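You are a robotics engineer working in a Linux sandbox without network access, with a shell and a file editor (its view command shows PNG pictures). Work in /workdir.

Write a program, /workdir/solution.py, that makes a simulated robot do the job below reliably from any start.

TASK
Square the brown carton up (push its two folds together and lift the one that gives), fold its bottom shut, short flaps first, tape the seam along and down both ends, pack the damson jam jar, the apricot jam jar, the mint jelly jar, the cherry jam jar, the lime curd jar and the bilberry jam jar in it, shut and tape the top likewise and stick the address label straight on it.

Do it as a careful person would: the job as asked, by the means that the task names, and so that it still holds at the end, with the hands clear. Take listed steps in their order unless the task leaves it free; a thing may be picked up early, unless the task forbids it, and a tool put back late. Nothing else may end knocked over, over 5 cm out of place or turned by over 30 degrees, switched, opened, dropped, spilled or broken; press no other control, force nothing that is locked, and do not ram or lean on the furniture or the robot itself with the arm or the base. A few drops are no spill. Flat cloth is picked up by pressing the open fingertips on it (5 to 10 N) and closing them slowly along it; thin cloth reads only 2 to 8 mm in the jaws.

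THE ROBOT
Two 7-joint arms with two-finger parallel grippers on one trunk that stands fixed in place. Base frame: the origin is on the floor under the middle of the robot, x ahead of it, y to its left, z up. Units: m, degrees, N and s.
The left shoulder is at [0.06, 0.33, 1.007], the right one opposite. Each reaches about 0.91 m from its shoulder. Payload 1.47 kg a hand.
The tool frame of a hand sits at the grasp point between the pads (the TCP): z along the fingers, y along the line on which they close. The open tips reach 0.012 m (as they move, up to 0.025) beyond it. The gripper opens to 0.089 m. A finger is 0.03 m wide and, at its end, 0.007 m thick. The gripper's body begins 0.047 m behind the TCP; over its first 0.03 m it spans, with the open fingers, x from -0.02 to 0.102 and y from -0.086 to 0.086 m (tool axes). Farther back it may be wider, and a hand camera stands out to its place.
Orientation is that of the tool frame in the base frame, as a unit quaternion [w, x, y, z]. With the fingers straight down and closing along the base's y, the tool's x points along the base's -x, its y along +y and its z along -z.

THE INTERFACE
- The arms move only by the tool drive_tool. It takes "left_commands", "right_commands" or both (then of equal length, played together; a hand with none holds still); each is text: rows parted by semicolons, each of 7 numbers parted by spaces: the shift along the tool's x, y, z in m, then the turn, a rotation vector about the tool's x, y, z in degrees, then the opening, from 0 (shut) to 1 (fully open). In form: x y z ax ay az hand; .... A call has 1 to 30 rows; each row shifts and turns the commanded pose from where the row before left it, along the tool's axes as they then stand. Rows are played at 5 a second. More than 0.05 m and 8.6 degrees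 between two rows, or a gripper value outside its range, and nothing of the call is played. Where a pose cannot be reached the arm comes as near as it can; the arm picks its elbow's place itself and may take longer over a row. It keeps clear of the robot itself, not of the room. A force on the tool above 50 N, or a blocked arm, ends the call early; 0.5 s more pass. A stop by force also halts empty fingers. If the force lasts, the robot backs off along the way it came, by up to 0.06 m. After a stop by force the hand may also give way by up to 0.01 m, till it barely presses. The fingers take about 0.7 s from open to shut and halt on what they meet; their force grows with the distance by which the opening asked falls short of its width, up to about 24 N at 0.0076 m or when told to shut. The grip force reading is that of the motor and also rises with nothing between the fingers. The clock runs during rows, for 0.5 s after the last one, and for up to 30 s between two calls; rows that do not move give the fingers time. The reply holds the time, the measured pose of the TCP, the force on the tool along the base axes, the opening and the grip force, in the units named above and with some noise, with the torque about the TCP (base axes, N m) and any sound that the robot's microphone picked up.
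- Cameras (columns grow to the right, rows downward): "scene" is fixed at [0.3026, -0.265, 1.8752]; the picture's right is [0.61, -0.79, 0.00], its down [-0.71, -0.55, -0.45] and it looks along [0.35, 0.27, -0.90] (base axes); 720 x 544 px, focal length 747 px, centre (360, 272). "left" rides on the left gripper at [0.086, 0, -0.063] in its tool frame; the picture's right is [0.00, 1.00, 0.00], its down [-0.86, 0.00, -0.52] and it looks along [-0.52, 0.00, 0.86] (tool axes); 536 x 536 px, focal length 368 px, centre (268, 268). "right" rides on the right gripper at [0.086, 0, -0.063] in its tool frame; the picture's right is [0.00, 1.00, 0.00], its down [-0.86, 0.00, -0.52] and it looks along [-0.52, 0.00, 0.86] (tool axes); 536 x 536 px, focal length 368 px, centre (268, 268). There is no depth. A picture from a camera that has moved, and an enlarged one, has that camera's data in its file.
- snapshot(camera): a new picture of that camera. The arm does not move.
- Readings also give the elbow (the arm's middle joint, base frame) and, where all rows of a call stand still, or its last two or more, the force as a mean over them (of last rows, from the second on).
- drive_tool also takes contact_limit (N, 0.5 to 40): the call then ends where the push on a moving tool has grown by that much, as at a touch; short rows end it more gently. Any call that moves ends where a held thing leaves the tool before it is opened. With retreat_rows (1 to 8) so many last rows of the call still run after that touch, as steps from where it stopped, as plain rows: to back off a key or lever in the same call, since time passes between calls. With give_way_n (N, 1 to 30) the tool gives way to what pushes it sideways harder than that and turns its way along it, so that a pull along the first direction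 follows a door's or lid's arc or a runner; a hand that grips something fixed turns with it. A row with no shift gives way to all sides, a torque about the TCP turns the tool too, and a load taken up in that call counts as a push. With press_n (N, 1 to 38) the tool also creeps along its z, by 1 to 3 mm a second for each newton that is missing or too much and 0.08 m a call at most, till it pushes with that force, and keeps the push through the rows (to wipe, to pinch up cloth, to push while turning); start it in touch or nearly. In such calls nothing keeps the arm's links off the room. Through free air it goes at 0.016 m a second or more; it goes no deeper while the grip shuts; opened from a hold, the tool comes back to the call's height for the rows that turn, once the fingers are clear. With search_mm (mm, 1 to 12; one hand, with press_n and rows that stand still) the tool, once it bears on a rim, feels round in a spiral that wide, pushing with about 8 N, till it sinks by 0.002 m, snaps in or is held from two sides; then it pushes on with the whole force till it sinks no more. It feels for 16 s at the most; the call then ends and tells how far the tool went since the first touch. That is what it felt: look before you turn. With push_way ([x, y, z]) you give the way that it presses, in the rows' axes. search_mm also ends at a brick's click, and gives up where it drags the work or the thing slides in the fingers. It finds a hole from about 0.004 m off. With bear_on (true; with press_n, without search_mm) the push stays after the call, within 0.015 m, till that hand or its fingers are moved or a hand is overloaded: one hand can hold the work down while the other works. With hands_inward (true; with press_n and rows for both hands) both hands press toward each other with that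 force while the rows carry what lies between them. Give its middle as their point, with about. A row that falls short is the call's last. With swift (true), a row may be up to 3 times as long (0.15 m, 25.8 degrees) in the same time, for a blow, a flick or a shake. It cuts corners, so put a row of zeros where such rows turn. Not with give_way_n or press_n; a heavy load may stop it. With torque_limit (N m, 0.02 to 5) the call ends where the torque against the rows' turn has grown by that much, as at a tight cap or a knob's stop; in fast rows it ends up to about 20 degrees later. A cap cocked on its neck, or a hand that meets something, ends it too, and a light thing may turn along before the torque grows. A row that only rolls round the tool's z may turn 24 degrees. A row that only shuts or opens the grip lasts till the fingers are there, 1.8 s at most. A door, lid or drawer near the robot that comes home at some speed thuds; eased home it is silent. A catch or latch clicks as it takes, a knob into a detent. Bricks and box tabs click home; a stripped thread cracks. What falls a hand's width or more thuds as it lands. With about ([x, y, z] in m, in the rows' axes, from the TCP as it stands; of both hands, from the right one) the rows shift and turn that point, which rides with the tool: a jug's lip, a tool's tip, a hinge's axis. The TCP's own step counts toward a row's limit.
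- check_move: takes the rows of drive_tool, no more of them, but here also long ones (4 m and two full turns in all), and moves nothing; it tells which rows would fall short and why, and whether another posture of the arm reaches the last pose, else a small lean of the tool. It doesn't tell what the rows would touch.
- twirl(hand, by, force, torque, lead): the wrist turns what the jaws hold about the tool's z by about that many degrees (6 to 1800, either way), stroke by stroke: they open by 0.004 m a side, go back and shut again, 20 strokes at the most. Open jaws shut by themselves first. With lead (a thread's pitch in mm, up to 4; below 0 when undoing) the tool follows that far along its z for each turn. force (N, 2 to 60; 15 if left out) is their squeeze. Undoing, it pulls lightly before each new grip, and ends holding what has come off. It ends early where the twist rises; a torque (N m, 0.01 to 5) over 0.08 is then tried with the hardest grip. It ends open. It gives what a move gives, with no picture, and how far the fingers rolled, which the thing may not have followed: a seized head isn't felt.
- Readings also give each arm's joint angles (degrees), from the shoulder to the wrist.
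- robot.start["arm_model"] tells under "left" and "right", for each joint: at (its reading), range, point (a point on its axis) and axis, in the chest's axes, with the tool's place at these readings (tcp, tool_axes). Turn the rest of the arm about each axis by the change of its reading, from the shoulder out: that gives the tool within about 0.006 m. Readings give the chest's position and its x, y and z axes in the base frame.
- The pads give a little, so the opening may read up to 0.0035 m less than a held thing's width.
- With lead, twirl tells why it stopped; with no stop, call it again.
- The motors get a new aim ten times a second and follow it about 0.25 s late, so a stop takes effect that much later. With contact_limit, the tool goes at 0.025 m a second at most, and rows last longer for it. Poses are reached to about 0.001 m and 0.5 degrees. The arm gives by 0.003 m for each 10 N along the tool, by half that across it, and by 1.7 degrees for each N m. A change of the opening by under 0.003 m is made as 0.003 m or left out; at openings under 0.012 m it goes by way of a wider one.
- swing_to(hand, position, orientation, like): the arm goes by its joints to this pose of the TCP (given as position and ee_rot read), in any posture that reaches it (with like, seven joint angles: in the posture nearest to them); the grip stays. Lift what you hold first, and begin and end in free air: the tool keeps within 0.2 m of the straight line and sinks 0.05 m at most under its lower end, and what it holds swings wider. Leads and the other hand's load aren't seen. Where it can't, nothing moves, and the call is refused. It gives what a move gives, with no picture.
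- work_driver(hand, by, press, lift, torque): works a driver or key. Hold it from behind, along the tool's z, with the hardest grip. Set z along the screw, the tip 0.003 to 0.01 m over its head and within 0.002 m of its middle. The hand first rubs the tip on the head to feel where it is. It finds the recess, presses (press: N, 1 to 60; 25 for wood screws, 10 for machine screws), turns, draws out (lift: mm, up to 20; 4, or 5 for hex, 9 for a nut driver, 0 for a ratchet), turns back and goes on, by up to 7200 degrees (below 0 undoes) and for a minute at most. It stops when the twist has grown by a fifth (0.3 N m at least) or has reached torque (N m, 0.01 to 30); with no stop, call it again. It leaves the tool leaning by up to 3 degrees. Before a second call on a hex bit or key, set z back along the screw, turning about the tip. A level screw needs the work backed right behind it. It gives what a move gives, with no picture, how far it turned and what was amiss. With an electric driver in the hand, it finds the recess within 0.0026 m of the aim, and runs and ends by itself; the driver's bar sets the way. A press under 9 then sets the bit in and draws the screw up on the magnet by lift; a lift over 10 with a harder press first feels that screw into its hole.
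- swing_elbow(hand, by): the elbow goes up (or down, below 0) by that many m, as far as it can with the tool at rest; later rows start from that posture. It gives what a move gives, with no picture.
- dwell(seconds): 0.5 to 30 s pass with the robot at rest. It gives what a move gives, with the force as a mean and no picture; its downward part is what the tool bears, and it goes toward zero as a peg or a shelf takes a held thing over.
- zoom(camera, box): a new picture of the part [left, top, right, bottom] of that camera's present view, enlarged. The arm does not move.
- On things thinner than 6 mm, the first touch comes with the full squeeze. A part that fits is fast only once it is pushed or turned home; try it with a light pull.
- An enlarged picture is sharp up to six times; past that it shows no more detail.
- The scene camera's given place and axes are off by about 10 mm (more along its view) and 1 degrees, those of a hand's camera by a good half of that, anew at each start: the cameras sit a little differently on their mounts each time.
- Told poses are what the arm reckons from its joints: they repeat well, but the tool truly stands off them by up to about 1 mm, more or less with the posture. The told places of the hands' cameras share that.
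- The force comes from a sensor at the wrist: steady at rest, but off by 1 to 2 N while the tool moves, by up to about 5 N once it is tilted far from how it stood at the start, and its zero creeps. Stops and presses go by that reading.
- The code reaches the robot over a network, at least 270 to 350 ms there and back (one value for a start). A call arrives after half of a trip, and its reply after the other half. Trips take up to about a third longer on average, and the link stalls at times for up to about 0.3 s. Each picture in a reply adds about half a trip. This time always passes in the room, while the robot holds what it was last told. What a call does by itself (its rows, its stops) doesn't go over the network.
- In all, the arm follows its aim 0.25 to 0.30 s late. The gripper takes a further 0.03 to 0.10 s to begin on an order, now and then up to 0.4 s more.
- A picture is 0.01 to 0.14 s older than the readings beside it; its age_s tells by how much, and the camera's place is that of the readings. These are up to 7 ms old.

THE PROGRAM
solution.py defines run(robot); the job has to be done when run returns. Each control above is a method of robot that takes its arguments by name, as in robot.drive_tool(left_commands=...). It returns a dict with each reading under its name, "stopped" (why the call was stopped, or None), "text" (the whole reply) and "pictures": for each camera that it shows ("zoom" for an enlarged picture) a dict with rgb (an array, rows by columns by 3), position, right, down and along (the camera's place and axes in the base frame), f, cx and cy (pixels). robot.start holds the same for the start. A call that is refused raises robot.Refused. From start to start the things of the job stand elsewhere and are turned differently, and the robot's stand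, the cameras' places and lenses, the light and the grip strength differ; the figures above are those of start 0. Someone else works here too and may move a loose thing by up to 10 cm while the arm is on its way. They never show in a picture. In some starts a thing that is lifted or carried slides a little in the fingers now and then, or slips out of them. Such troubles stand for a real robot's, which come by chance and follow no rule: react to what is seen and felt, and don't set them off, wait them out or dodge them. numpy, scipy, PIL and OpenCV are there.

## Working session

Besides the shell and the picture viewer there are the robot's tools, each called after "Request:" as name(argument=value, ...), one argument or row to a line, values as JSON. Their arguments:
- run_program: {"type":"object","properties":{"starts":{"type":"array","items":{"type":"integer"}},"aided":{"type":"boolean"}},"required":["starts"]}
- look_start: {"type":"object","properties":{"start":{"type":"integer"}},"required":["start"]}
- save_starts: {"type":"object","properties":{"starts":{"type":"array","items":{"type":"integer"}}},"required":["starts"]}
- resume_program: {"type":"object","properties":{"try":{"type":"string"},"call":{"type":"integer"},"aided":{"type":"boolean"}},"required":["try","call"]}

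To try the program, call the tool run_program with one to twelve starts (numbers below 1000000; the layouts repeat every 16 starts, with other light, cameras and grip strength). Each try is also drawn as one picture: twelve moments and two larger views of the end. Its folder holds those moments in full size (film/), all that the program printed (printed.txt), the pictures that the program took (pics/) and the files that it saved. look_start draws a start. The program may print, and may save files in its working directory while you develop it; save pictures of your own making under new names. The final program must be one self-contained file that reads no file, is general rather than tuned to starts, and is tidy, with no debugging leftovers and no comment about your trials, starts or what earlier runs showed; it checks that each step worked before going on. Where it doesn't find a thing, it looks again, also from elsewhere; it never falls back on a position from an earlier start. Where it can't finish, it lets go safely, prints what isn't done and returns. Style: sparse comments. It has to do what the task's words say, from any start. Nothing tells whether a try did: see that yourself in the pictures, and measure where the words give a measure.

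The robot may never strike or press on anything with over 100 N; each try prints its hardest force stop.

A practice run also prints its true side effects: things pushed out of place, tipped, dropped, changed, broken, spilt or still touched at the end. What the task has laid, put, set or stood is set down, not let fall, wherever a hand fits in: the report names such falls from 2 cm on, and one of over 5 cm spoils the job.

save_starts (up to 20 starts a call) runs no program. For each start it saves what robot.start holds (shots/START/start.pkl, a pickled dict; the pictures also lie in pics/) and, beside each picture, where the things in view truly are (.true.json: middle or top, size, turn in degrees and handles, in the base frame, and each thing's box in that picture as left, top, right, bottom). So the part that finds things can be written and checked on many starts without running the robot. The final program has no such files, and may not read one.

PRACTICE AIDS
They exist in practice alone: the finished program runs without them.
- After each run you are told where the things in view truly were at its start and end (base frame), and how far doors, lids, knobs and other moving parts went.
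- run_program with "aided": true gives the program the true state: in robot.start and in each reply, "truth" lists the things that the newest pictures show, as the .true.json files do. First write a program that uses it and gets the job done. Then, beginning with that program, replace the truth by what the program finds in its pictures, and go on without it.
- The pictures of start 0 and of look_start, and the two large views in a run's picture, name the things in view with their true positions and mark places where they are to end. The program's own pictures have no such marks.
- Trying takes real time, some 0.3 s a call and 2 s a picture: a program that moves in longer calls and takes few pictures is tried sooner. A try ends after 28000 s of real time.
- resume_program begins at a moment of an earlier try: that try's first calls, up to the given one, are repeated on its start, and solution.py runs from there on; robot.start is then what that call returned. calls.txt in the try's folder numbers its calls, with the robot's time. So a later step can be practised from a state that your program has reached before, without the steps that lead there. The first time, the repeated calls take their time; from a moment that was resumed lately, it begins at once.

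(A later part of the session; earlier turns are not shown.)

```bash
cd /workdir/dev; sed -n 560,1004p p2_job.py
```

```text
        """Moves jars that stand in the way or out of easy reach to the sides, and the flat carton clear of the rest."""
        seen = True
        for _ in range(20):
            shift, _, goals, covered = self.plan_squaring()
            covered += [(self.flat, (0.137, 0.205))] * bool(shift.any())
            blocking = self.in_the_way(A(list(self.jars.values())), goals, covered)
            names = [name for name, blocks in zip(self.jars, blocking) if blocks or self.awkward(name)]
            if names:
                ease = lambda name: min(self.best_grip(name, self.jars[name], SIDE, LEANS)[3], 0.012) + 0.01 * abs(self.jars[name][1])
                self.park(max(names, key=ease), self.in_the_way(self.spots, goals, covered, 0.008))
                seen = False
            elif not seen:
                self.survey()
                seen = True
            elif shift.any():
                self.slide_flat(shift)
                self.survey()
            else:
                return
        raise Snag('there is no room to open the carton')

    def slot(self, name, h):
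        """The place in the carton for this jar that leaves the others within reach of their hands."""
        at = seat(self.carton, JAR_GRIP + 0.007)
        slots = [at(A([u, v, 0]), hanging(-90 if v > 0 else 90))[:2] for u, v in SLOTS]
        slots = [s for s in slots if all(norm((s[0] - p)[:2]) > 0.03 for p in self.packed.values())]
        hands = {other: 'left' if p[1] > 0 else 'right' for other, p in self.jars.items()} | {name: h}
        if len(slots) < len(hands):
            raise Snag('there is no room in the carton')
        costs = [[norm(self.arms.stretch(hand, *s)) ** 8 for s in slots] for hand in hands.values()]
        goal = slots[linear_sum_assignment(costs)[1][list(hands).index(name)]]
        for p in self.packed.values():
            apart = level(goal[0] - p, 0)
            goal = moved(goal, unit(apart) * np.clip(0.055 - norm(apart), 0, 0.005))
        return goal

    def pack(self, name):
        arms = self.arms
        if name in self.packed:
            return
        if self.awkward(name):
            self.park(name, self.in_the_way(self.spots))
        h, _ = self.pick_jar(name, [0])
        goal = self.slot(name, h)
        above = arms.within_reach(h, *moved(goal, 0.19 * Z))
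        arms.go({h: [arms.raised(h, 1.0), above]})
        if self.set_down(h, goal, 0.085, 4) > 0.015:
            raise Snag('the %s jar does not go down into the carton' % name)
        arms.release(h, 0.058)
        arms.go({h: [moved(goal, 0.085 * Z), moved(goal, 0.13 * Z), (*above[:2], 1.0)]}, hold=1)
        self.packed[name] = level(goal[0], PACKED_LID)
        del self.jars[name]
        self.follow_packed([self.view(h)])
        arms.move(h, A([0.48, 0.3 * SIDE[h], 1.02]))

    def follow_packed(self, views):
        """Notes where the jars stand in the carton. Tells which of them are not to be seen."""
        lids = [c for view in views for c, _ in find_lids(view, PACKED_LID)]
        missing = []
        for name, p in self.packed.items():
            near = [c for c in lids if norm(c - p) < 0.025]
            if near:
                self.packed[name] = np.median(near, 0)
            else:
                missing.append(name)
        return missing

    def check_packing(self):
        self.arms.rest()
        above = self.look_down('left', level(self.carton, PACKED_LID), X, 0.34)
        missing = self.follow_packed([above] + self.find_carton())
        missing += [name for name, p in self.packed.items() if rectangle_distance(p, self.carton, (LONG, WIDE)) > 0]
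        if missing:
            raise Snag('the %s jar does not stand in the carton' % missing[0])

    # The carton

    def slide_flat(self, shift):
        arms = self.arms
        press = lambda gap: touch(level(self.flat, TABLE + 0.008), Z, hanging(0), 0.8, gap)
        self.travel('left', press(0.025), 0.92)
        arms.move('left', *press(-0.002), step=0.005, hold=1)
        arms.move('left', *arms.shifted('left', shift), step=0.008, hold=1)
        arms.move('left', *arms.shifted('left', 0.15 * Z))

    def square(self):
        arms = self.arms
        self.make_room()
        advance = self.plan_squaring()[1]
        ready, steps, _, end = squaring(self.flat, advance, self.work[0])
        arms.both([{h: arms.within_reach(h, *moved(goal, 0.2 * Z)) for h, goal in ready.items()},
                   {h: moved(goal, 0.06 * Z) for h, goal in ready.items()}])
        if arms.both([ready], contact_limit=8):
            raise Snag('something is in the way at the folds')
        arms.both(steps[:1], step=0.005)
        arms.check_clasp(6)
        pinch = arms.squeeze()
        arms.both(steps[1:20])
        if arms.squeeze() > pinch + 2:
            raise Snag('the carton does not open')
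        arms.both(steps[20:])
        # Bent well past square, the walls spring back to square.
        arc = lambda angle: 0.17 * A([0, -cos(angle), sin(angle)])
        bent = lambda angle, lift=0.0: moved(steps[-1]['right'], arc(angle) - arc(104) + lift * Z)
        left = steps[-1]['left']
        arms.go({'left': [moved(left, A([0, 0.02, 0.015])), moved(left, A([0, 0.04, 0.06])), moved(left, A([0, 0.16, 0.2]))],
                 'right': [bent(108), bent(110), bent(112)]}, step=0.02)
        arms.go({'right': [bent(120), bent(128)]}, step=0.012)
        arms.go({'right': [bent(135), bent(142), bent(150)]}, step=0.004, contact_limit=10)
        arms.go({'right': [bent(angle, 0.0003 * (140 - angle)) for angle in range(130, 70, -10)] +
                          [moved(bent(80), A([0, -0.03, 0.08]))]}, step=0.012)
        self.carton, self.height, self.state = end - [0, 0.115, 0], LYING, 'tube'

    def stand_up(self):
        """Takes the lying tube between the fingertips and stands it on its top flaps."""
        arms = self.arms
        start, end = self.carton, A([self.work[0] - 0.025, 0.03, 0])
        lying = lambda squeeze, lift=0.0, tilt=28: pair(seat(start, LYING + lift), clasp(0.122, 0, tilt, squeeze, 1))
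        standing = lambda squeeze, lift=0.0: pair(seat(end, ON_FLAPS + lift, rot(Y, 90)), clasp(0.122, 0, 0, squeeze, 1))
        arms.rest()
        arms.both([lying(-0.03, 0.16), lying(-0.03, 0.02), lying(-0.02)])
        arms.both([lying(0.005)], step=0.008, hold=2)
        arms.check_clasp(3)
        arms.both([lying(0.005, 0.12, 15)], step=0.02)
        arms.both([pair(seat(start + k * (end - start), LYING + 0.12, rot(Y, 90 * k)), clasp(0.122, 0, 15 * (1 - k), 0.005, 1))
                   for k in np.linspace(0, 1, 16)[1:]])
        arms.both([standing(0.005, 0.012)], step=0.02)
        arms.both([standing(0.005, 0.001)], step=0.004, hold=1)
        arms.both([standing(-0.02)], step=0.008)
        arms.both([standing(-0.04, 0.05), standing(-0.06, 0.2)])
        self.carton, self.height, self.state = end - [0, 0, 90], ON_FLAPS, 'open'

    def bend(self, action, before, after):
        """Brings the flaps from one state into the next, and checks that they stay so."""
        if self.state == before:
            self.arms.rest()
            action()
            self.state = after
        views = self.find_carton()
        self.state = max((after, before), key=lambda state: box_outline(state, self.height).fit(views, self.carton, 0.004, 1)[1])
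        if self.state == before:
            raise Snag('the flaps have sprung back')

    def spread_flaps(self):
        """Takes the long flaps, brings the carton to the work place by them, and bends them outward."""
        arms = self.arms
        start = self.carton
        astray = norm((start - self.work)[:2]) > 0.015 or abs(start[2] - WORK_YAW) > 5
        end = self.work if astray else start
        leans = (30, -8 if start[2] < -50 else 10)
        at = seat(start, self.height)
        above = pair(at, flap_pinches(0, 0.6, leans, 0.06))
        arms.both([{h: moved(goal, A([0, 0.12 * SIDE[h], 0.02])) for h, goal in above.items()}, above])
        arms.both([pair(at, flap_pinches(0, 0.6, leans))], step=0.02)
        if astray:
            arms.both([pair(at, flap_pinches(0, 0, leans))], hold=4)
            arms.both([pair(seat(start + k * (end - start), self.height + 0.012), flap_pinches(0, 0, leans)) for k in np.linspace(0, 1, 16)])
            at = seat(end, self.height)
            arms.both([pair(at, flap_pinches(0, 0, leans))], step=0.006, hold=1)
        arms.both([pair(at, flap_pinches(angle, 0.15, leans)) for angle in np.r_[0, 0, 0:76:6.25, 75:34:-8]])
        arms.both([pair(at, flap_pinches(35, 0.5, leans, beyond)) for beyond in (0, 0, 0.06)], step=0.02)
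        self.carton = end

    def fold(self):
        """Folds the short flaps in and the long ones over them."""
        arms = self.arms
        at = seat(self.carton, self.height)
        near = lambda goal, *by: at(*moved(goal, A(by)))
        ready = short_flap_pushes(0, 0.02)
        arms.both([{'left': near(ready['left'], -0.03, 0.1, 0.07), 'right': near(ready['right'], -0.02, -0.12, 0.12)},
                   {'left': near(ready['left'], 0, 0, 0.05), 'right': near(ready['right'], -0.02, 0, 0.04)}, pair(at, ready)])
        arms.both([pair(at, short_flap_pushes(angle)) for angle in np.linspace(0, 97, 14)], hold=1)
        held = short_flap_pushes(97)
        long = lambda h, *angles: [at(*long_flap_push(h, angle)) for angle in angles]
        first, second = long_flap_push('right', -38, 0.02), long_flap_push('left', -38, 0.02)
        arms.go({'right': [near(held['right'], -0.06, 0, 0.04), near((held['right'][0], first[1]), -0.08, -0.22, 0.06),
                           near(first, 0, -0.04, 0.01), at(*first)] + long('right', *range(-35, 81, 10), 80)})
        arms.go({'left': [at(*backed(held['left'], 0.12)), near(second, 0, 0.05, 0.13), near(second, 0, 0.04, 0.01), at(*second)],
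                 'right': long('right', 80, 90, 93, 93)})
        arms.go({'left': long('left', *range(-35, 86, 10), 92)}, hold=1)
        arms.go({h: long(h, 80, 70, 60, 50, 40, 30) + [near(long_flap_push(h, 30), 0, 0.08 * s, 0.08)] for h, s in SIDE.items()})

    def turn_over(self):
        arms = self.arms
        start, end = self.carton, self.work
        lifted = 0.94

        def grasp(k, z, squeeze):
            """The hands after share k of the half turn, with the gripped point at height z."""
            pose, turn = start + k * (end - start), rot(Y, -180 * k)
            return pair(seat(pose, z, turn), clasp(WIDE, 0, 40 * (1 - 2 * k), squeeze, -1))
        low, high = ON_FLAPS - 0.02, UPRIGHT + 0.02
        arms.both([grasp(0, 1.05, -0.08), grasp(0, low + 0.03, -0.025), grasp(0, low, -0.02)])
        arms.both([grasp(0, low, 0.005)], step=0.008, hold=2)
        arms.check_clasp(3)
        arms.both([grasp(0, lifted, 0.005)], step=0.02)
        arms.both([grasp(k, lifted, 0.005) for k in np.linspace(0, 1, 30)[1:]])
        arms.both([grasp(1, high + 0.015, 0.005)], step=0.02)
        arms.both([grasp(1, high, 0.005)], step=0.004, hold=1)
        arms.both([grasp(1, high, -0.02)], step=0.008)
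        arms.both([grasp(1, high + 0.04, -0.03), grasp(1, 1.0, -0.07)])
        self.carton, self.height, self.state = end, UPRIGHT, 'open'

    # Taping

    def spot_gun(self):
        """Looks at the tape gun from close by, and from higher up if it is not where it was. Tells which side is up."""
        for height in (0.3, 0.45, 0.3, 0.3):
            view = self.look_down('right', place([[-0.16, 0.032, 0.78]], self.gun)[0], heading(wrap(self.gun[2], 180)), height)
            seen, up = find_gun([view])
            if up:
                shift, self.gun = norm((seen - self.gun)[:2]), seen
                if shift < 0.02 and height < 0.4:
                    return up
        raise Snag('the tape gun is not where it was')

    def gun_room(self, gun, way, others):
        at = seat(gun, TABLE)
        return min(self.leaning_room('right', at(*goal), others) for goal in way)

    def tilt_gun(self, ways, width, others):
        """Takes the gun along that one of the ways, given in its own frame, which leaves the most room."""
        way = max(ways, key=lambda way: self.gun_room(self.gun, way, others))
        if self.gun_room(self.gun, way, others) < 0.001:
            raise Snag('there is no way to grip the tape gun')
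        first, *rest = (seat(self.gun, TABLE)(*goal) for goal in way)
        self.travel('right', backed(first, 0.1), self.headroom())
        self.close_on('right', first, width)
        self.arms.go({'right': [goal[:2] for goal in rest]}, step=0.02, turn=6, hold=1)
        self.arms.release('right', 0.05)
        self.arms.move('right', *backed(self.arms.aim['right'], 0.1))

    def shift_gun(self, aim, suits, others):
        """Carries the lying gun to a free place near aim, if it can to one that suits."""
        holds = [hold for hold in gun_holds() if self.gun_room(self.gun, [hold], others) > 0.001]
        spots = self.spots[self.spots[:, 1] < -0.2][::11]
        guns = [np.r_[place([-GUN_MIDDLE], [x, y, yaw])[0, :2], yaw] for x, y, _ in spots for yaw in range(-180, 180, 30)]
        guns = [gun for gun in guns if rectangle_distance(others, np.r_[place([GUN_MIDDLE], gun)[0, :2], gun[2]], (0.16, 0.08)).min() > 0]
        guns.sort(key=lambda gun: norm(place([GUN_MIDDLE], gun) - place([GUN_MIDDLE], aim)) + 0.002 * abs(wrap(gun[2] - aim[2])))
        for gun in chain(filter(suits, [self.gun_home] + guns), guns):
            for hold in holds:
                if self.gun_room(gun, [hold], others) > 0.003:
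                    goal = seat(self.gun, TABLE)(*hold)
                    self.travel('right', backed(goal, 0.1), self.headroom())
                    self.lift('right', goal, HANDLE_WIDTH)
                    self.put('right', seat(gun, TABLE)(*hold)[:2], 0.88)
                    self.gun = gun
                    return
        raise Snag('there is no way to move the tape gun')

    def gun_is_handy(self, gun):
        return abs(wrap(gun[2] - self.gun_home[2])) < 30 and self.reaches_gun(gun - 0.015 * X)

    def reaches_gun(self, gun):
        return all(self.arms.reaches('right', *moved(gun_grip(gun, k), 0.08 * Z)) for k in (0, 1))

    def right_gun(self, up):
        """Brings a gun that has fallen or been moved one step nearer to lying as it should."""
        others = self.obstacles('tape gun')
        low, high = self.spots.min(0) - 0.02, self.spots.max(0) + 0.02
        on_table = lambda gun: all(np.all((low < end) & (end < high)) for end in place([[0, 0, LID], [-0.29, 0, LID]], gun))
        turnable = lambda gun: on_table(gun) and self.gun_room(gun, end_over_end()[::3], others) > 0.01
        if up == 'edge':
            self.tilt_gun([off_edge(side, roll) for side in (-1, 1) for roll in (0, 180)], HANDLE_DEPTH, others)
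        elif up == 'hub':
            self.shift_gun(self.gun_home, self.gun_is_handy, others)
        elif turnable(self.gun):
            self.tilt_gun([end_over_end()], HANDLE_WIDTH, others)
            self.gun = np.r_[place([[-0.23, 0.064, 0]], self.gun)[0, :2], wrap(self.gun[2] + 180)]
        else:
            self.shift_gun(A([0.55, -0.56, -90]) if self.gun[2] < 0 else A([0.6, -0.28, 90]), turnable, others)

    def take_gun(self):
        """Lifts the tape gun. Gives a function that checks that it still sits in the fingers as it was gripped."""
        arms = self.arms
        for _ in range(ROUNDS):
            up = self.spot_gun()
            if self.gun_home is None:
                self.gun_home = next(filter(self.reaches_gun, self.gun - np.outer(np.arange(0, 0.2, 0.01), X)), self.gun)
            if up == 'hub' and self.gun_is_handy(self.gun):
                break
            self.right_gun(up)
            arms.rest()
        else:
            raise Snag('the tape gun does not lie as it should')
        goal = *gun_grip(self.gun), 0.6
        arms.move('right', *backed(goal, 0.12))
        self.close_on('right', goal, HANDLE_WIDTH)
        view = self.view('right')
        gauge = hub_gauge(view, self.gun)
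        rim = gauge(view)
        if np.ptp(np.sort(rim)[1:-1]) > 0.005:
            raise Snag('the tape gun is held in the wrong place')
        # Lifted flat, the gun's weight can twist it in the grip. So the table bears it till it is tipped up.
        arms.go({'right': [gun_grip(self.gun, k) for k in np.linspace(0, 1, 15)[1:]] + [moved(gun_grip(self.gun, 1), 0.08 * Z)]}, step=0.02)

        def check_seat():
            if np.sort(abs(gauge(self.view('right')) - rim))[-2] > 0.003:
                raise Snag('the tape gun has slid in the fingers')
        return check_seat

    def lay_gun_back(self):
        self.gun = self.gun_home
        self.arms.insist('right', [moved(gun_grip(self.gun, k), up * Z) for k, up in ((1, 0.09), (1, 0.03), (0.6, 0.03), (0.3, 0.03))])
        self.leave('right', gun_grip(self.gun))

    def tape(self):
        """The left hand holds the flaps down while the right one rolls the tape up the far end, along and down."""
        arms = self.arms
        arms.rest()
        roller = Roller(arms, self.carton, self.height)
        front, side = rot(Y, -35) @ hanging(0), rot(X, -35) @ hanging(-90)
        hold = lambda u, R, opening, gap: roller.at(*touch(A([u, 0, HIGH]), Z, R, opening, gap))
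        aside = 0.15 * roller.axes[:, 1]
        check_seat = self.take_gun()
        try:
            arms.move('right', *roller.beside, hold=1)
            check_seat()
            arms.move('left', *hold(-0.06, front, 1, 0.11))
            arms.go({'left': [hold(-0.06, front, o, gap) for o, gap in ((1, 0.06), (0.9, 0.03), (0.6, 0.01), (0.4, -0.006))]}, step=0.008)
            roller.come()
            check_seat()
            roller.climb()
            self.state = 'shut'
            arms.go({'left': [hold(-0.07, front, 0.4, 0.04), moved(hold(-0.07, front, 0.5, 0.06), aside), moved(hold(0.02, side, 0.5, 0.06), aside)]})
            roller.roll((-0.02, HIGH, 90, 35))
            roller.roll((-0.095, HIGH, 90, 57))
            arms.go({'left': [hold(0.02, side, 0.5, gap) for gap in (0.04, 0.01, 0.002, -0.007)]}, hold=1)
            roller.descend()
        finally:
            if 'right' in arms.holding:
                roller.leave()
                self.lay_gun_back()
        arms.go({'left': [hold(0.02, side, 0.5, 0.02), moved(hold(0.02, side, 0.5, 0.12), aside)]})
        arms.rest()
        if taped_share(self.find_carton(), self.carton, self.height + HIGH) < 0.9 or roller.torn:
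            raise Snag('the tape does not cover the seam')

    # The label

    def thumb(self, along, gap):
        """The shut right hand on the label, so far from its far end."""
        return seat(self.carton, self.height)(*touch(LABEL_END - along * X, Z, rot(X, 20) @ hanging(0), 0, gap))

    def press_label(self, along):
        arms = self.arms
        arms.go({'right': [self.thumb(along, gap) for gap in (0.03, 0.015, 0.006)]}, hold=1)
        if not arms.move('right', *self.thumb(along, -0.012), step=0.0015, contact_limit=4):
            raise Snag('the carton is not under the label')
        arms.move('right', *arms.shifted('right', -0.002 * Z))

    def lay_label(self):
        """Takes the label by its overhanging third and lays it on the carton, far end first."""
        arms = self.arms
        arms.rest()
        seen, whiteness = find_label([self.look_down('left', level(self.label, FEEDER_TOP), X, 0.26)])
        if whiteness < 0.9:
            raise Snag('the label is not where it was')
        self.label = seen
        tab = rot(Y, 32)

        def pinch(hinge, swing, opening=None):
            """The hand on the label's near third, whose crease lies at hinge."""
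            R = tab @ rot(Z, swing) @ frame(X, Y)
            return hinge - 0.021 * tab[:, 0] - tip(0) * R[:, 2], R, opening
        feeder, crease = seat(self.label, FEEDER_TOP), -0.019 * X
        peeling = [crease + [-0.02, 0, 0.02], crease + [-0.07, 0, 0.05], crease + [-0.07, 0, 0.17]]
        for swing in (0, 20, -20, 40, -40, 55):
            way = [feeder(*pinch(hinge, swing)) for hinge in [crease - 0.05 * X] + peeling]
            if min(norm(arms.stretch('left', *goal[:2])) for goal in way) > 0.25:
                break
        self.travel('left', feeder(*pinch(crease + [-0.05, 0, 0.01], swing, 0.6)), 0.93)
        arms.move('left', *feeder(*pinch(crease, swing)), step=0.01)
        arms.move('left', opening=0, hold=4)
        arms.go({'left': way[1:]}, step=0.012)
        at = seat(self.carton, self.height)
        laying = lambda angle, lift=0.0: at(*pinch(LABEL_END + 0.076 * A([-cos(angle), 0, sin(angle)]) + lift * Z, swing))
        self.travel('left', laying(63, 0.025), 1.0, hold=2)
        arms.go({'left': [laying(63, -0.002)] + [laying(angle) for angle in range(58, 0, -7)]}, step=0.008, hold=1)
        self.travel('right', moved(self.thumb(0.02, 0.04), -0.1 * Y), 0.95)
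        self.press_label(0.02)
        arms.move('left', opening=0.14, hold=3)
        end, back = arms.aim['left'][0], -rot(Z, self.carton[2]) @ tab[:, 0]
        arms.move('left', end + 0.03 * back, step=0.005)
        with suppress(Short):
            arms.go({'left': [(end + 0.06 * back,), (end + 0.06 * back + [0.04, 0.2, 0.1], hanging(90))]})
        arms.rest(['left'])

    def seen_label(self):
        """The label's pose, if it lies on the carton."""
        middle = seat(self.carton, self.height)(LABEL_END - 0.057 * X, np.eye(3))[0]
        seen, whiteness = find_label([self.look_down('right', middle, X)], middle[2], middle)
        return seen if whiteness > 0.9 else None

    def stick_label(self):
        arms = self.arms
        laid = self.retries and self.seen_label() is not None
        if not laid:
            self.lay_label()
        for along in (0.057, 0.095) + (0.02,) * bool(laid):
            arms.move('right', *arms.shifted('right', 0.03 * Z))
            self.press_label(along)
        arms.move('right', *arms.shifted('right', 0.08 * Z))
        seen = self.seen_label()
        if seen is None or abs(wrap(seen[2] - self.carton[2], 180)) > 8:
            raise Snag('the label does not lie straight on the carton')

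    # The whole job

    def let_go(self):
        """Puts back what the hands hold and takes them out of the way."""
        arms = self.arms
        idle = [h for h in SIDE if h not in arms.holding and arms.aim[h][0][2] < HIGH_UP]
        if idle:
            arms.go({h: [(None, None, min(1, arms.gap(h) / STROKE + 0.15))] for h in idle}, hold=3)
            with suppress(Short):
                arms.go({h: [arms.within_reach(h, *moved(backed(arms.aim[h], 0.04), up * Z)) for up in (0, 0.08)] for h in idle}, step=0.02)
        for h in list(arms.holding):
            self.put(h, arms.taken[h], 1.05)
        arms.rest()

    def attempt(self, step):
        """Does a step. After a snag it lets go, looks at everything afresh and tries again."""
        for self.retries in range(ROUNDS):
            try:
                if self.retries:
                    self.let_go()
                    if step != self.survey:
                        self.survey()
                return step()
            except (Snag, self.arms.robot.Refused) as snag:
                print('At %.0f s: %s.' % (self.arms.last['clock'], snag))
        raise Snag('it did not work out in %d attempts' % ROUNDS)

    def steps(self):
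        spread, fold = partial(self.bend, self.spread_flaps, 'open', 'spread'), partial(self.bend, self.fold, 'spread', 'folded')
        jobs = {'square the carton up': [self.survey, self.square, self.find_carton],
                'fold the bottom shut': [self.stand_up, self.find_carton, spread, fold],
                'tape the bottom': [self.tape],
                'turn the carton over': [self.turn_over, self.find_carton, spread],
                **{'pack the %s jar' % name: [partial(self.pack, name)] for name in JARS},
                'shut the top': [self.check_packing, fold],
                'tape the top': [self.tape],
                'stick the label on': [self.stick_label]}
        return [(name, step) for name, steps in jobs.items() for step in steps]
```

```bash
cd /workdir/dev; cat p0_core.py; ls ../runs/077_start141 ../runs/077_start141/pics | head -120
```

```text
"""Erects a carton, packs six jars in it, tapes it shut and labels it."""
import colorsys
import re
from contextlib import suppress
from functools import partial
from itertools import chain

import cv2
import numpy as np
from scipy import ndimage
from scipy.optimize import least_squares, linear_sum_assignment
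from scipy.spatial import KDTree
from scipy.spatial.transform import Rotation

A = np.array
norm = np.linalg.norm
X, Y, Z = np.eye(3)
SIDE = {'left': 1, 'right': -1}
TABLE = 0.74
STROKE = 0.0888
WRIST = 0.247
REACH = 0.685
HIGH_UP = 1.1
CAMERA = A([0.086, 0, -0.063])
GAZE = A([-0.5174, 0, 0.8557])


class Snag(Exception):
    """A step did not work out."""


class Short(Snag):
    """An arm could not follow its way to the end."""


def unit(v):
    return A(v, float) / norm(v)


def cos(deg):
    return np.cos(np.radians(deg))


def sin(deg):
    return np.sin(np.radians(deg))


def wrap(deg, period=360):
    return (deg + period / 2) % period - period / 2


def heading(deg):
    return A([cos(deg), sin(deg), 0])


def azimuth(v):
    return np.degrees(np.arctan2(v[1], v[0]))


def level(p, z):
    return A([p[0], p[1], z])


def rot(axis, deg):
    return Rotation.from_rotvec(unit(axis) * deg, degrees=True).as_matrix()


def turn_between(R, S):
    return Rotation.from_matrix(R.T @ S).as_rotvec(degrees=True)


def frame(z, x):
    """Tool axes as columns, from the fingers' direction and the camera's side."""
    z = unit(z)
    x = unit(x - z * (x @ z))
    return np.column_stack([x, np.cross(z, x), z])


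def hanging(roll, tilt=(0, 0, 0)):
    """Tool axes with the fingers down and the camera toward roll, then tilted by a rotation vector."""
    return Rotation.from_rotvec(tilt, degrees=True).as_matrix() @ frame(-Z, heading(roll))


def tilt_and_roll(R):
    axis = np.cross(-Z, R[:, 2])
    tilt = axis / (norm(axis) + 1e-12) * np.degrees(np.arctan2(norm(axis), -R[2, 2]))
    return tilt, azimuth(Rotation.from_rotvec(-tilt, degrees=True).apply(R[:, 0]))


def tip(opening):
    """How far the fingertips reach beyond the TCP."""
    return np.interp(opening, [0, 0.25, 0.5, 0.75, 1], [0.025, 0.0248, 0.0235, 0.019, 0.012])


def touch(point, normal, R, opening=0.0, gap=0.0):
    """Goal that puts the fingertips on a surface."""
    reach = 0.012 * abs(R[:, 0] @ normal) + (opening * STROKE / 2 + 0.003) * abs(R[:, 1] @ normal) + 0.004
    return point - R[:, 2] * (tip(opening) - 0.004) + normal * (reach + gap), R, opening


def viewpoint(eye, target, top):
    """Goal that has the hand camera look from eye at target, with the picture's top toward top."""
    R = frame(A(target) - eye, top) @ frame(GAZE, X).T
    return eye - R @ CAMERA, R


class Arms:
    """Moves the hands through goals: (position, axes, opening), where None or nothing means unchanged."""

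    def __init__(self, robot):
        self.robot = robot
        self.last = robot.start
        self.heard = []
        self.holding, self.taken = {}, {}
        self.shoulder = {h: A(self.last['chest position']) + [0.06, 0.33 * s, 0] for h, s in SIDE.items()}
        self.aim = {h: (*self.pose(h), min(1.0, self.gap(h) / STROKE)) for h in SIDE}

    def call(self, name, **kw):
        reply = getattr(self.robot, name)(**kw)
        if 'left_position' in reply:
            self.last = reply
        for sounds in re.findall(r'heard: (.*)', reply['text']):
            self.heard += re.findall(r'\w+', sounds)
        return reply

    def pose(self, h):
        w, x, y, z = self.last[h + '_ee_rot']
        return A(self.last[h + '_position']), Rotation.from_quat([x, y, z, w]).as_matrix()

    def gap(self, h):
        return self.last[h + '_opening']

    def force(self, h):
        return A(self.last[h + '_wrist_force'])

    def stretch(self, h, p, R):
        return p - WRIST * R[:, 2] - self.shoulder[h]

    def reaches(self, h, p, R, *_):
        return norm(self.stretch(h, p, R)) < REACH

    def wound(self, h, p, R):
        """How far the camera is turned from the far side of the hand; the wrist's end stop lies opposite."""
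        return wrap(tilt_and_roll(R)[1] - azimuth(self.stretch(h, p, R) + 0.1 * X))

    def within_reach(self, h, p, R, opening=None):
        """The goal, with the hand tipped toward its shoulder as far as it takes to reach it."""
        for _ in range(30):
            if self.reaches(h, p, R):
                break
            R = rot(np.cross(R[:, 2], p - self.shoulder[h]), 2) @ R
        return p, R, opening

    def swivel(self, h, start, goal):
        """Axes along a leg; wide turns go the way round that keeps the wrist off its end stop."""
        turn = turn_between(start[1], goal[1])
        if norm(turn) < 45:
            return lambda t: start[1] @ Rotation.from_rotvec(t * turn, degrees=True).as_matrix()
        ends = []
        for p, R, _ in (start, goal):
            wound = self.wound(h, p, R)
            joint = SIDE[h] * self.last[h + '_joint angles'][6]
            if R is start[1] and norm(turn_between(R, self.pose(h)[1])) < 5 and abs(wound - joint) > 270:
                wound += 360 * np.sign(joint)
            ends.append(np.r_[azimuth(self.stretch(h, p, R) + 0.1 * X) + wound, tilt_and_roll(R)[0]])
        mix = lambda t: ends[0] + t * (ends[1] - ends[0])
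        return lambda t: hanging(mix(t)[0], mix(t)[1:])

    def trace(self, goals, step, turn):
        """Cuts the way into rows, drawing the wrist in where a turn would carry it out of reach."""
        poses = {h: [self.aim[h]] for h in goals}
        for k in range(max(map(len, goals.values()))):
            legs, rows = {}, 1
            for h, way in goals.items():
                start = poses[h][-1]
                wanted = (*way[k], None, None, None) if k < len(way) else (None,) * 3
                goal = [a if b is None else b for a, b in zip(start, wanted)]
                axes = self.swivel(h, start, goal)
                swept = 10 * max(norm(turn_between(axes(t), axes(t + 0.1))) for t in (0, 0.45, 0.9))
                rows = max(rows, int(np.ceil(max(norm(goal[0] - start[0]) / step, swept / turn) - 1e-3)))
                legs[h] = start, goal, axes
            for h, (start, goal, axes) in legs.items():
                most = max(REACH - 0.01, *(norm(self.stretch(h, p, R)) for p, R, _ in (start, goal)))
                for t in np.arange(1, rows + 1) / rows:
                    p, R = start[0] + t * (goal[0] - start[0]), axes(t)
                    out = self.stretch(h, p, R)
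                    poses[h].append((p - out * max(0, 1 - most / norm(out)), R, start[2] + t * (goal[2] - start[2])))
        return poses

    def go(self, goals, step=0.04, turn=8.0, hold=0, **options):
        """Plays the hands' lists of goals together. Tells whether a touch ended the move."""
        poses = self.trace(goals, step, turn)
        for way in poses.values():
            way += [way[-1]] * hold
        total = len(way) - 1
        for first in range(0, total, 30):
            rows = {h + '_commands': ';'.join(map(self.row, way[first:first + 30], way[first + 1:])) for h, way in poses.items()}
            reply = self.call('drive_tool', **rows, **options)
            stopped = reply['stopped']
            at = re.search(r'stopped in row (\d+)', reply['text'])
            done = min(first + (int(at[1]) if at else 30), total)
            self.aim.update({h: way[done] for h, way in poses.items()})
            if not stopped and 'out of reach' not in reply['text']:
                self.check_holds()
                continue
            # Any stop takes the push off both hands.
            pushing = {h: [aim] for h, aim in self.aim.items() if h not in poses and norm(aim[0] - self.pose(h)[0]) > 0.003}
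            self.aim = {h: (*self.pose(h), aim[2]) for h, aim in self.aim.items()}
            self.check_holds()
            if not stopped:
                raise Short('a hand did not reach its goal')
            if 'left the tool' in stopped:
                rest = {h: way[done:] for h, way in poses.items()}
                return self.go({**pushing, **rest}, min(0.045, max(step, 0.01) * 1.1), 8.3, **options)
            if 'contact_limit' not in options:
                raise Snag(stopped)
            if pushing:
                self.go(pushing)
            return True
        return False

    def check_holds(self):
        for h, width in self.holding.items():
            if self.gap(h) < width - 0.008:
                del self.holding[h]
                raise Snag('a thing slipped out of the %s hand' % h)

    @staticmethod
    def row(a, b):
        return ' '.join('%.5f' % v for v in (*a[1].T @ (b[0] - a[0]), *turn_between(a[1], b[1]), b[2]))

    def move(self, h, p=None, R=None, opening=None, **options):
        return self.go({h: [(p, R, opening)]}, **options)

    def both(self, steps, **options):
        return self.go({h: [s[h] for s in steps] for h in SIDE}, **options)

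    def shifted(self, h, by):
        return (self.aim[h][0] + by,)

    def raised(self, h, z):
        """Goal straight above the hand, no lower than z."""
        p, R, _ = self.aim[h]
        return self.within_reach(h, level(p, max(p[2], z)), R)

    def squeeze(self):
        """How hard the hands push toward each other."""
        across = unit(level(self.aim['left'][0] - self.aim['right'][0], 0))
        return min(s * self.force(h) @ across for h, s in SIDE.items())

    def check_clasp(self, least):
        if self.squeeze() < least:
            raise Snag('the carton is not between the hands')

    def snap(self, camera):
        return self.call('snapshot', camera=camera)['pictures'][camera]

    def grip(self, h, width):
        self.move(h, opening=max(0, width - 0.016) / STROKE, hold=4)
        if abs(self.gap(h) - width) > 0.005:
            raise Snag('the %s hand missed its grip' % h)
        self.holding[h], self.taken[h] = width, self.aim[h][:2]

    def release(self, h, gap):
        self.holding.pop(h, None)
        self.move(h, opening=gap / STROKE, hold=3)

    def straighten(self, h):
        """Turns the hand about its wrist into line with the forearm."""
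        p, R = self.pose(h)
        wrist = p - WRIST * R[:, 2]
        forearm = unit(wrist - self.last[h + '_elbow'])
        angles = np.linspace(0, np.degrees(np.arccos(R[:, 2] @ forearm)), 13)[1:]
        turned = [rot(np.cross(R[:, 2], forearm), angle) @ R for angle in angles]
        with suppress(Short):
            self.go({h: [(wrist + WRIST * S[:, 2], S) for S in turned]})

    def swing(self, h, p, R):
        """Takes the arm to the pose by its joints, which also unwinds it."""
        x, y, z, w = Rotation.from_matrix(R).as_quat()
        for _ in range(3):
            try:
                self.call('swing_to', hand=h, position=p.tolist(), orientation=[w, x, y, z], like=[0, 0, 0, 110, 0, 70, 0])
                self.aim[h] = (*self.pose(h), self.aim[h][2])
                return
            except self.robot.Refused:
                # From a wrist that is bent backward, a swing may only be found once it is straight.
                if self.last[h + '_joint angles'][5] > -10:
                    return
                self.straighten(h)

    def insist(self, h, way, lead=(), **options):
        """Plays the lead and the way. If the arm's posture bars them, it swings into another one, high above the way's start."""
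        try:
            self.go({h: [*lead, *way]}, **options)
        except Short:
            with suppress(Short):
                self.move(h, *self.raised(h, HIGH_UP))
            self.swing(h, *self.within_reach(h, level(way[0][0], HIGH_UP), way[0][1])[:2])
            self.go({h: way}, **options)

    def rest(self, hands=tuple(SIDE)):
        """Brings the hands to their resting places."""
        homes = {h: (A([0.42, 0.33 * SIDE[h], 1.12]), hanging(0), 1.0) for h in hands}
        away = lambda h: norm(self.aim[h][0] - homes[h][0]) > 0.003 or self.aim[h][2] < 1
        for _ in range(3):
            for group in [hands] + [[h] for h in hands]:
                if any(map(away, group)):
                    with suppress(Short):
                        self.go({h: [self.raised(h, 1.08), homes[h]] for h in group})
            for h in hands:
                if away(h) or abs(A(self.last[h + '_joint angles'])[[0, 2, 4]]).max() > 25:
                    self.swing(h, *homes[h][:2])
            if not any(map(away, hands)):
                return
../runs/077_start141:
calls.txt
film
film.png
log.txt
pics
printed.txt
solution.py

../runs/077_start141/pics:
000_left.json
000_left.png
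000_right.json
000_right.png
000_scene.json
000_scene.png
004_left.json
004_left.png
005_right.json
005_right.png
008_left.json
008_left.png
009_right.json
009_right.png
011_left.json
011_left.png
012_right.json
012_right.png
015_left.json
015_left.png
016_right.json
016_right.png
023_left.json
023_left.png
027_right.json
027_right.png
032_left.json
032_left.png
046_left.json
046_left.png
061_right.json
061_right.png
074_left.json
074_left.png
075_right.json
075_right.png
077_left.json
077_left.png
078_right.json
078_right.png
081_left.json
081_left.png
082_right.json
082_right.png
084_left.json
084_left.png
085_right.json
085_right.png
093_right.json
093_right.png
097_right.json
097_right.png
101_left.json
101_left.png
104_left.json
104_left.png
108_left.json
108_left.png
109_right.json
109_right.png
111_left.json
111_left.png
112_right.json
112_right.png
115_left.json
115_left.png
116_right.json
116_right.png
118_left.json
118_left.png
119_right.json
119_right.png
125_right.json
125_right.png
129_right.json
129_right.png
133_right.json
133_right.png
136_right.json
136_right.png
140_left.json
140_left.png
141_right.json
141_right.png
143_left.json
143_left.png
144_right.json
144_right.png
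146_left.json
146_left.png
147_right.json
147_right.png
150_left.json
150_left.png
151_right.json
151_right.png
157_right.json
157_right.png
160_right.json
160_right.png
164_left.json
164_left.png
167_right.json
167_right.png
170_left.json
170_left.png
171_right.json
171_right.png
174_left.json
174_left.png
```

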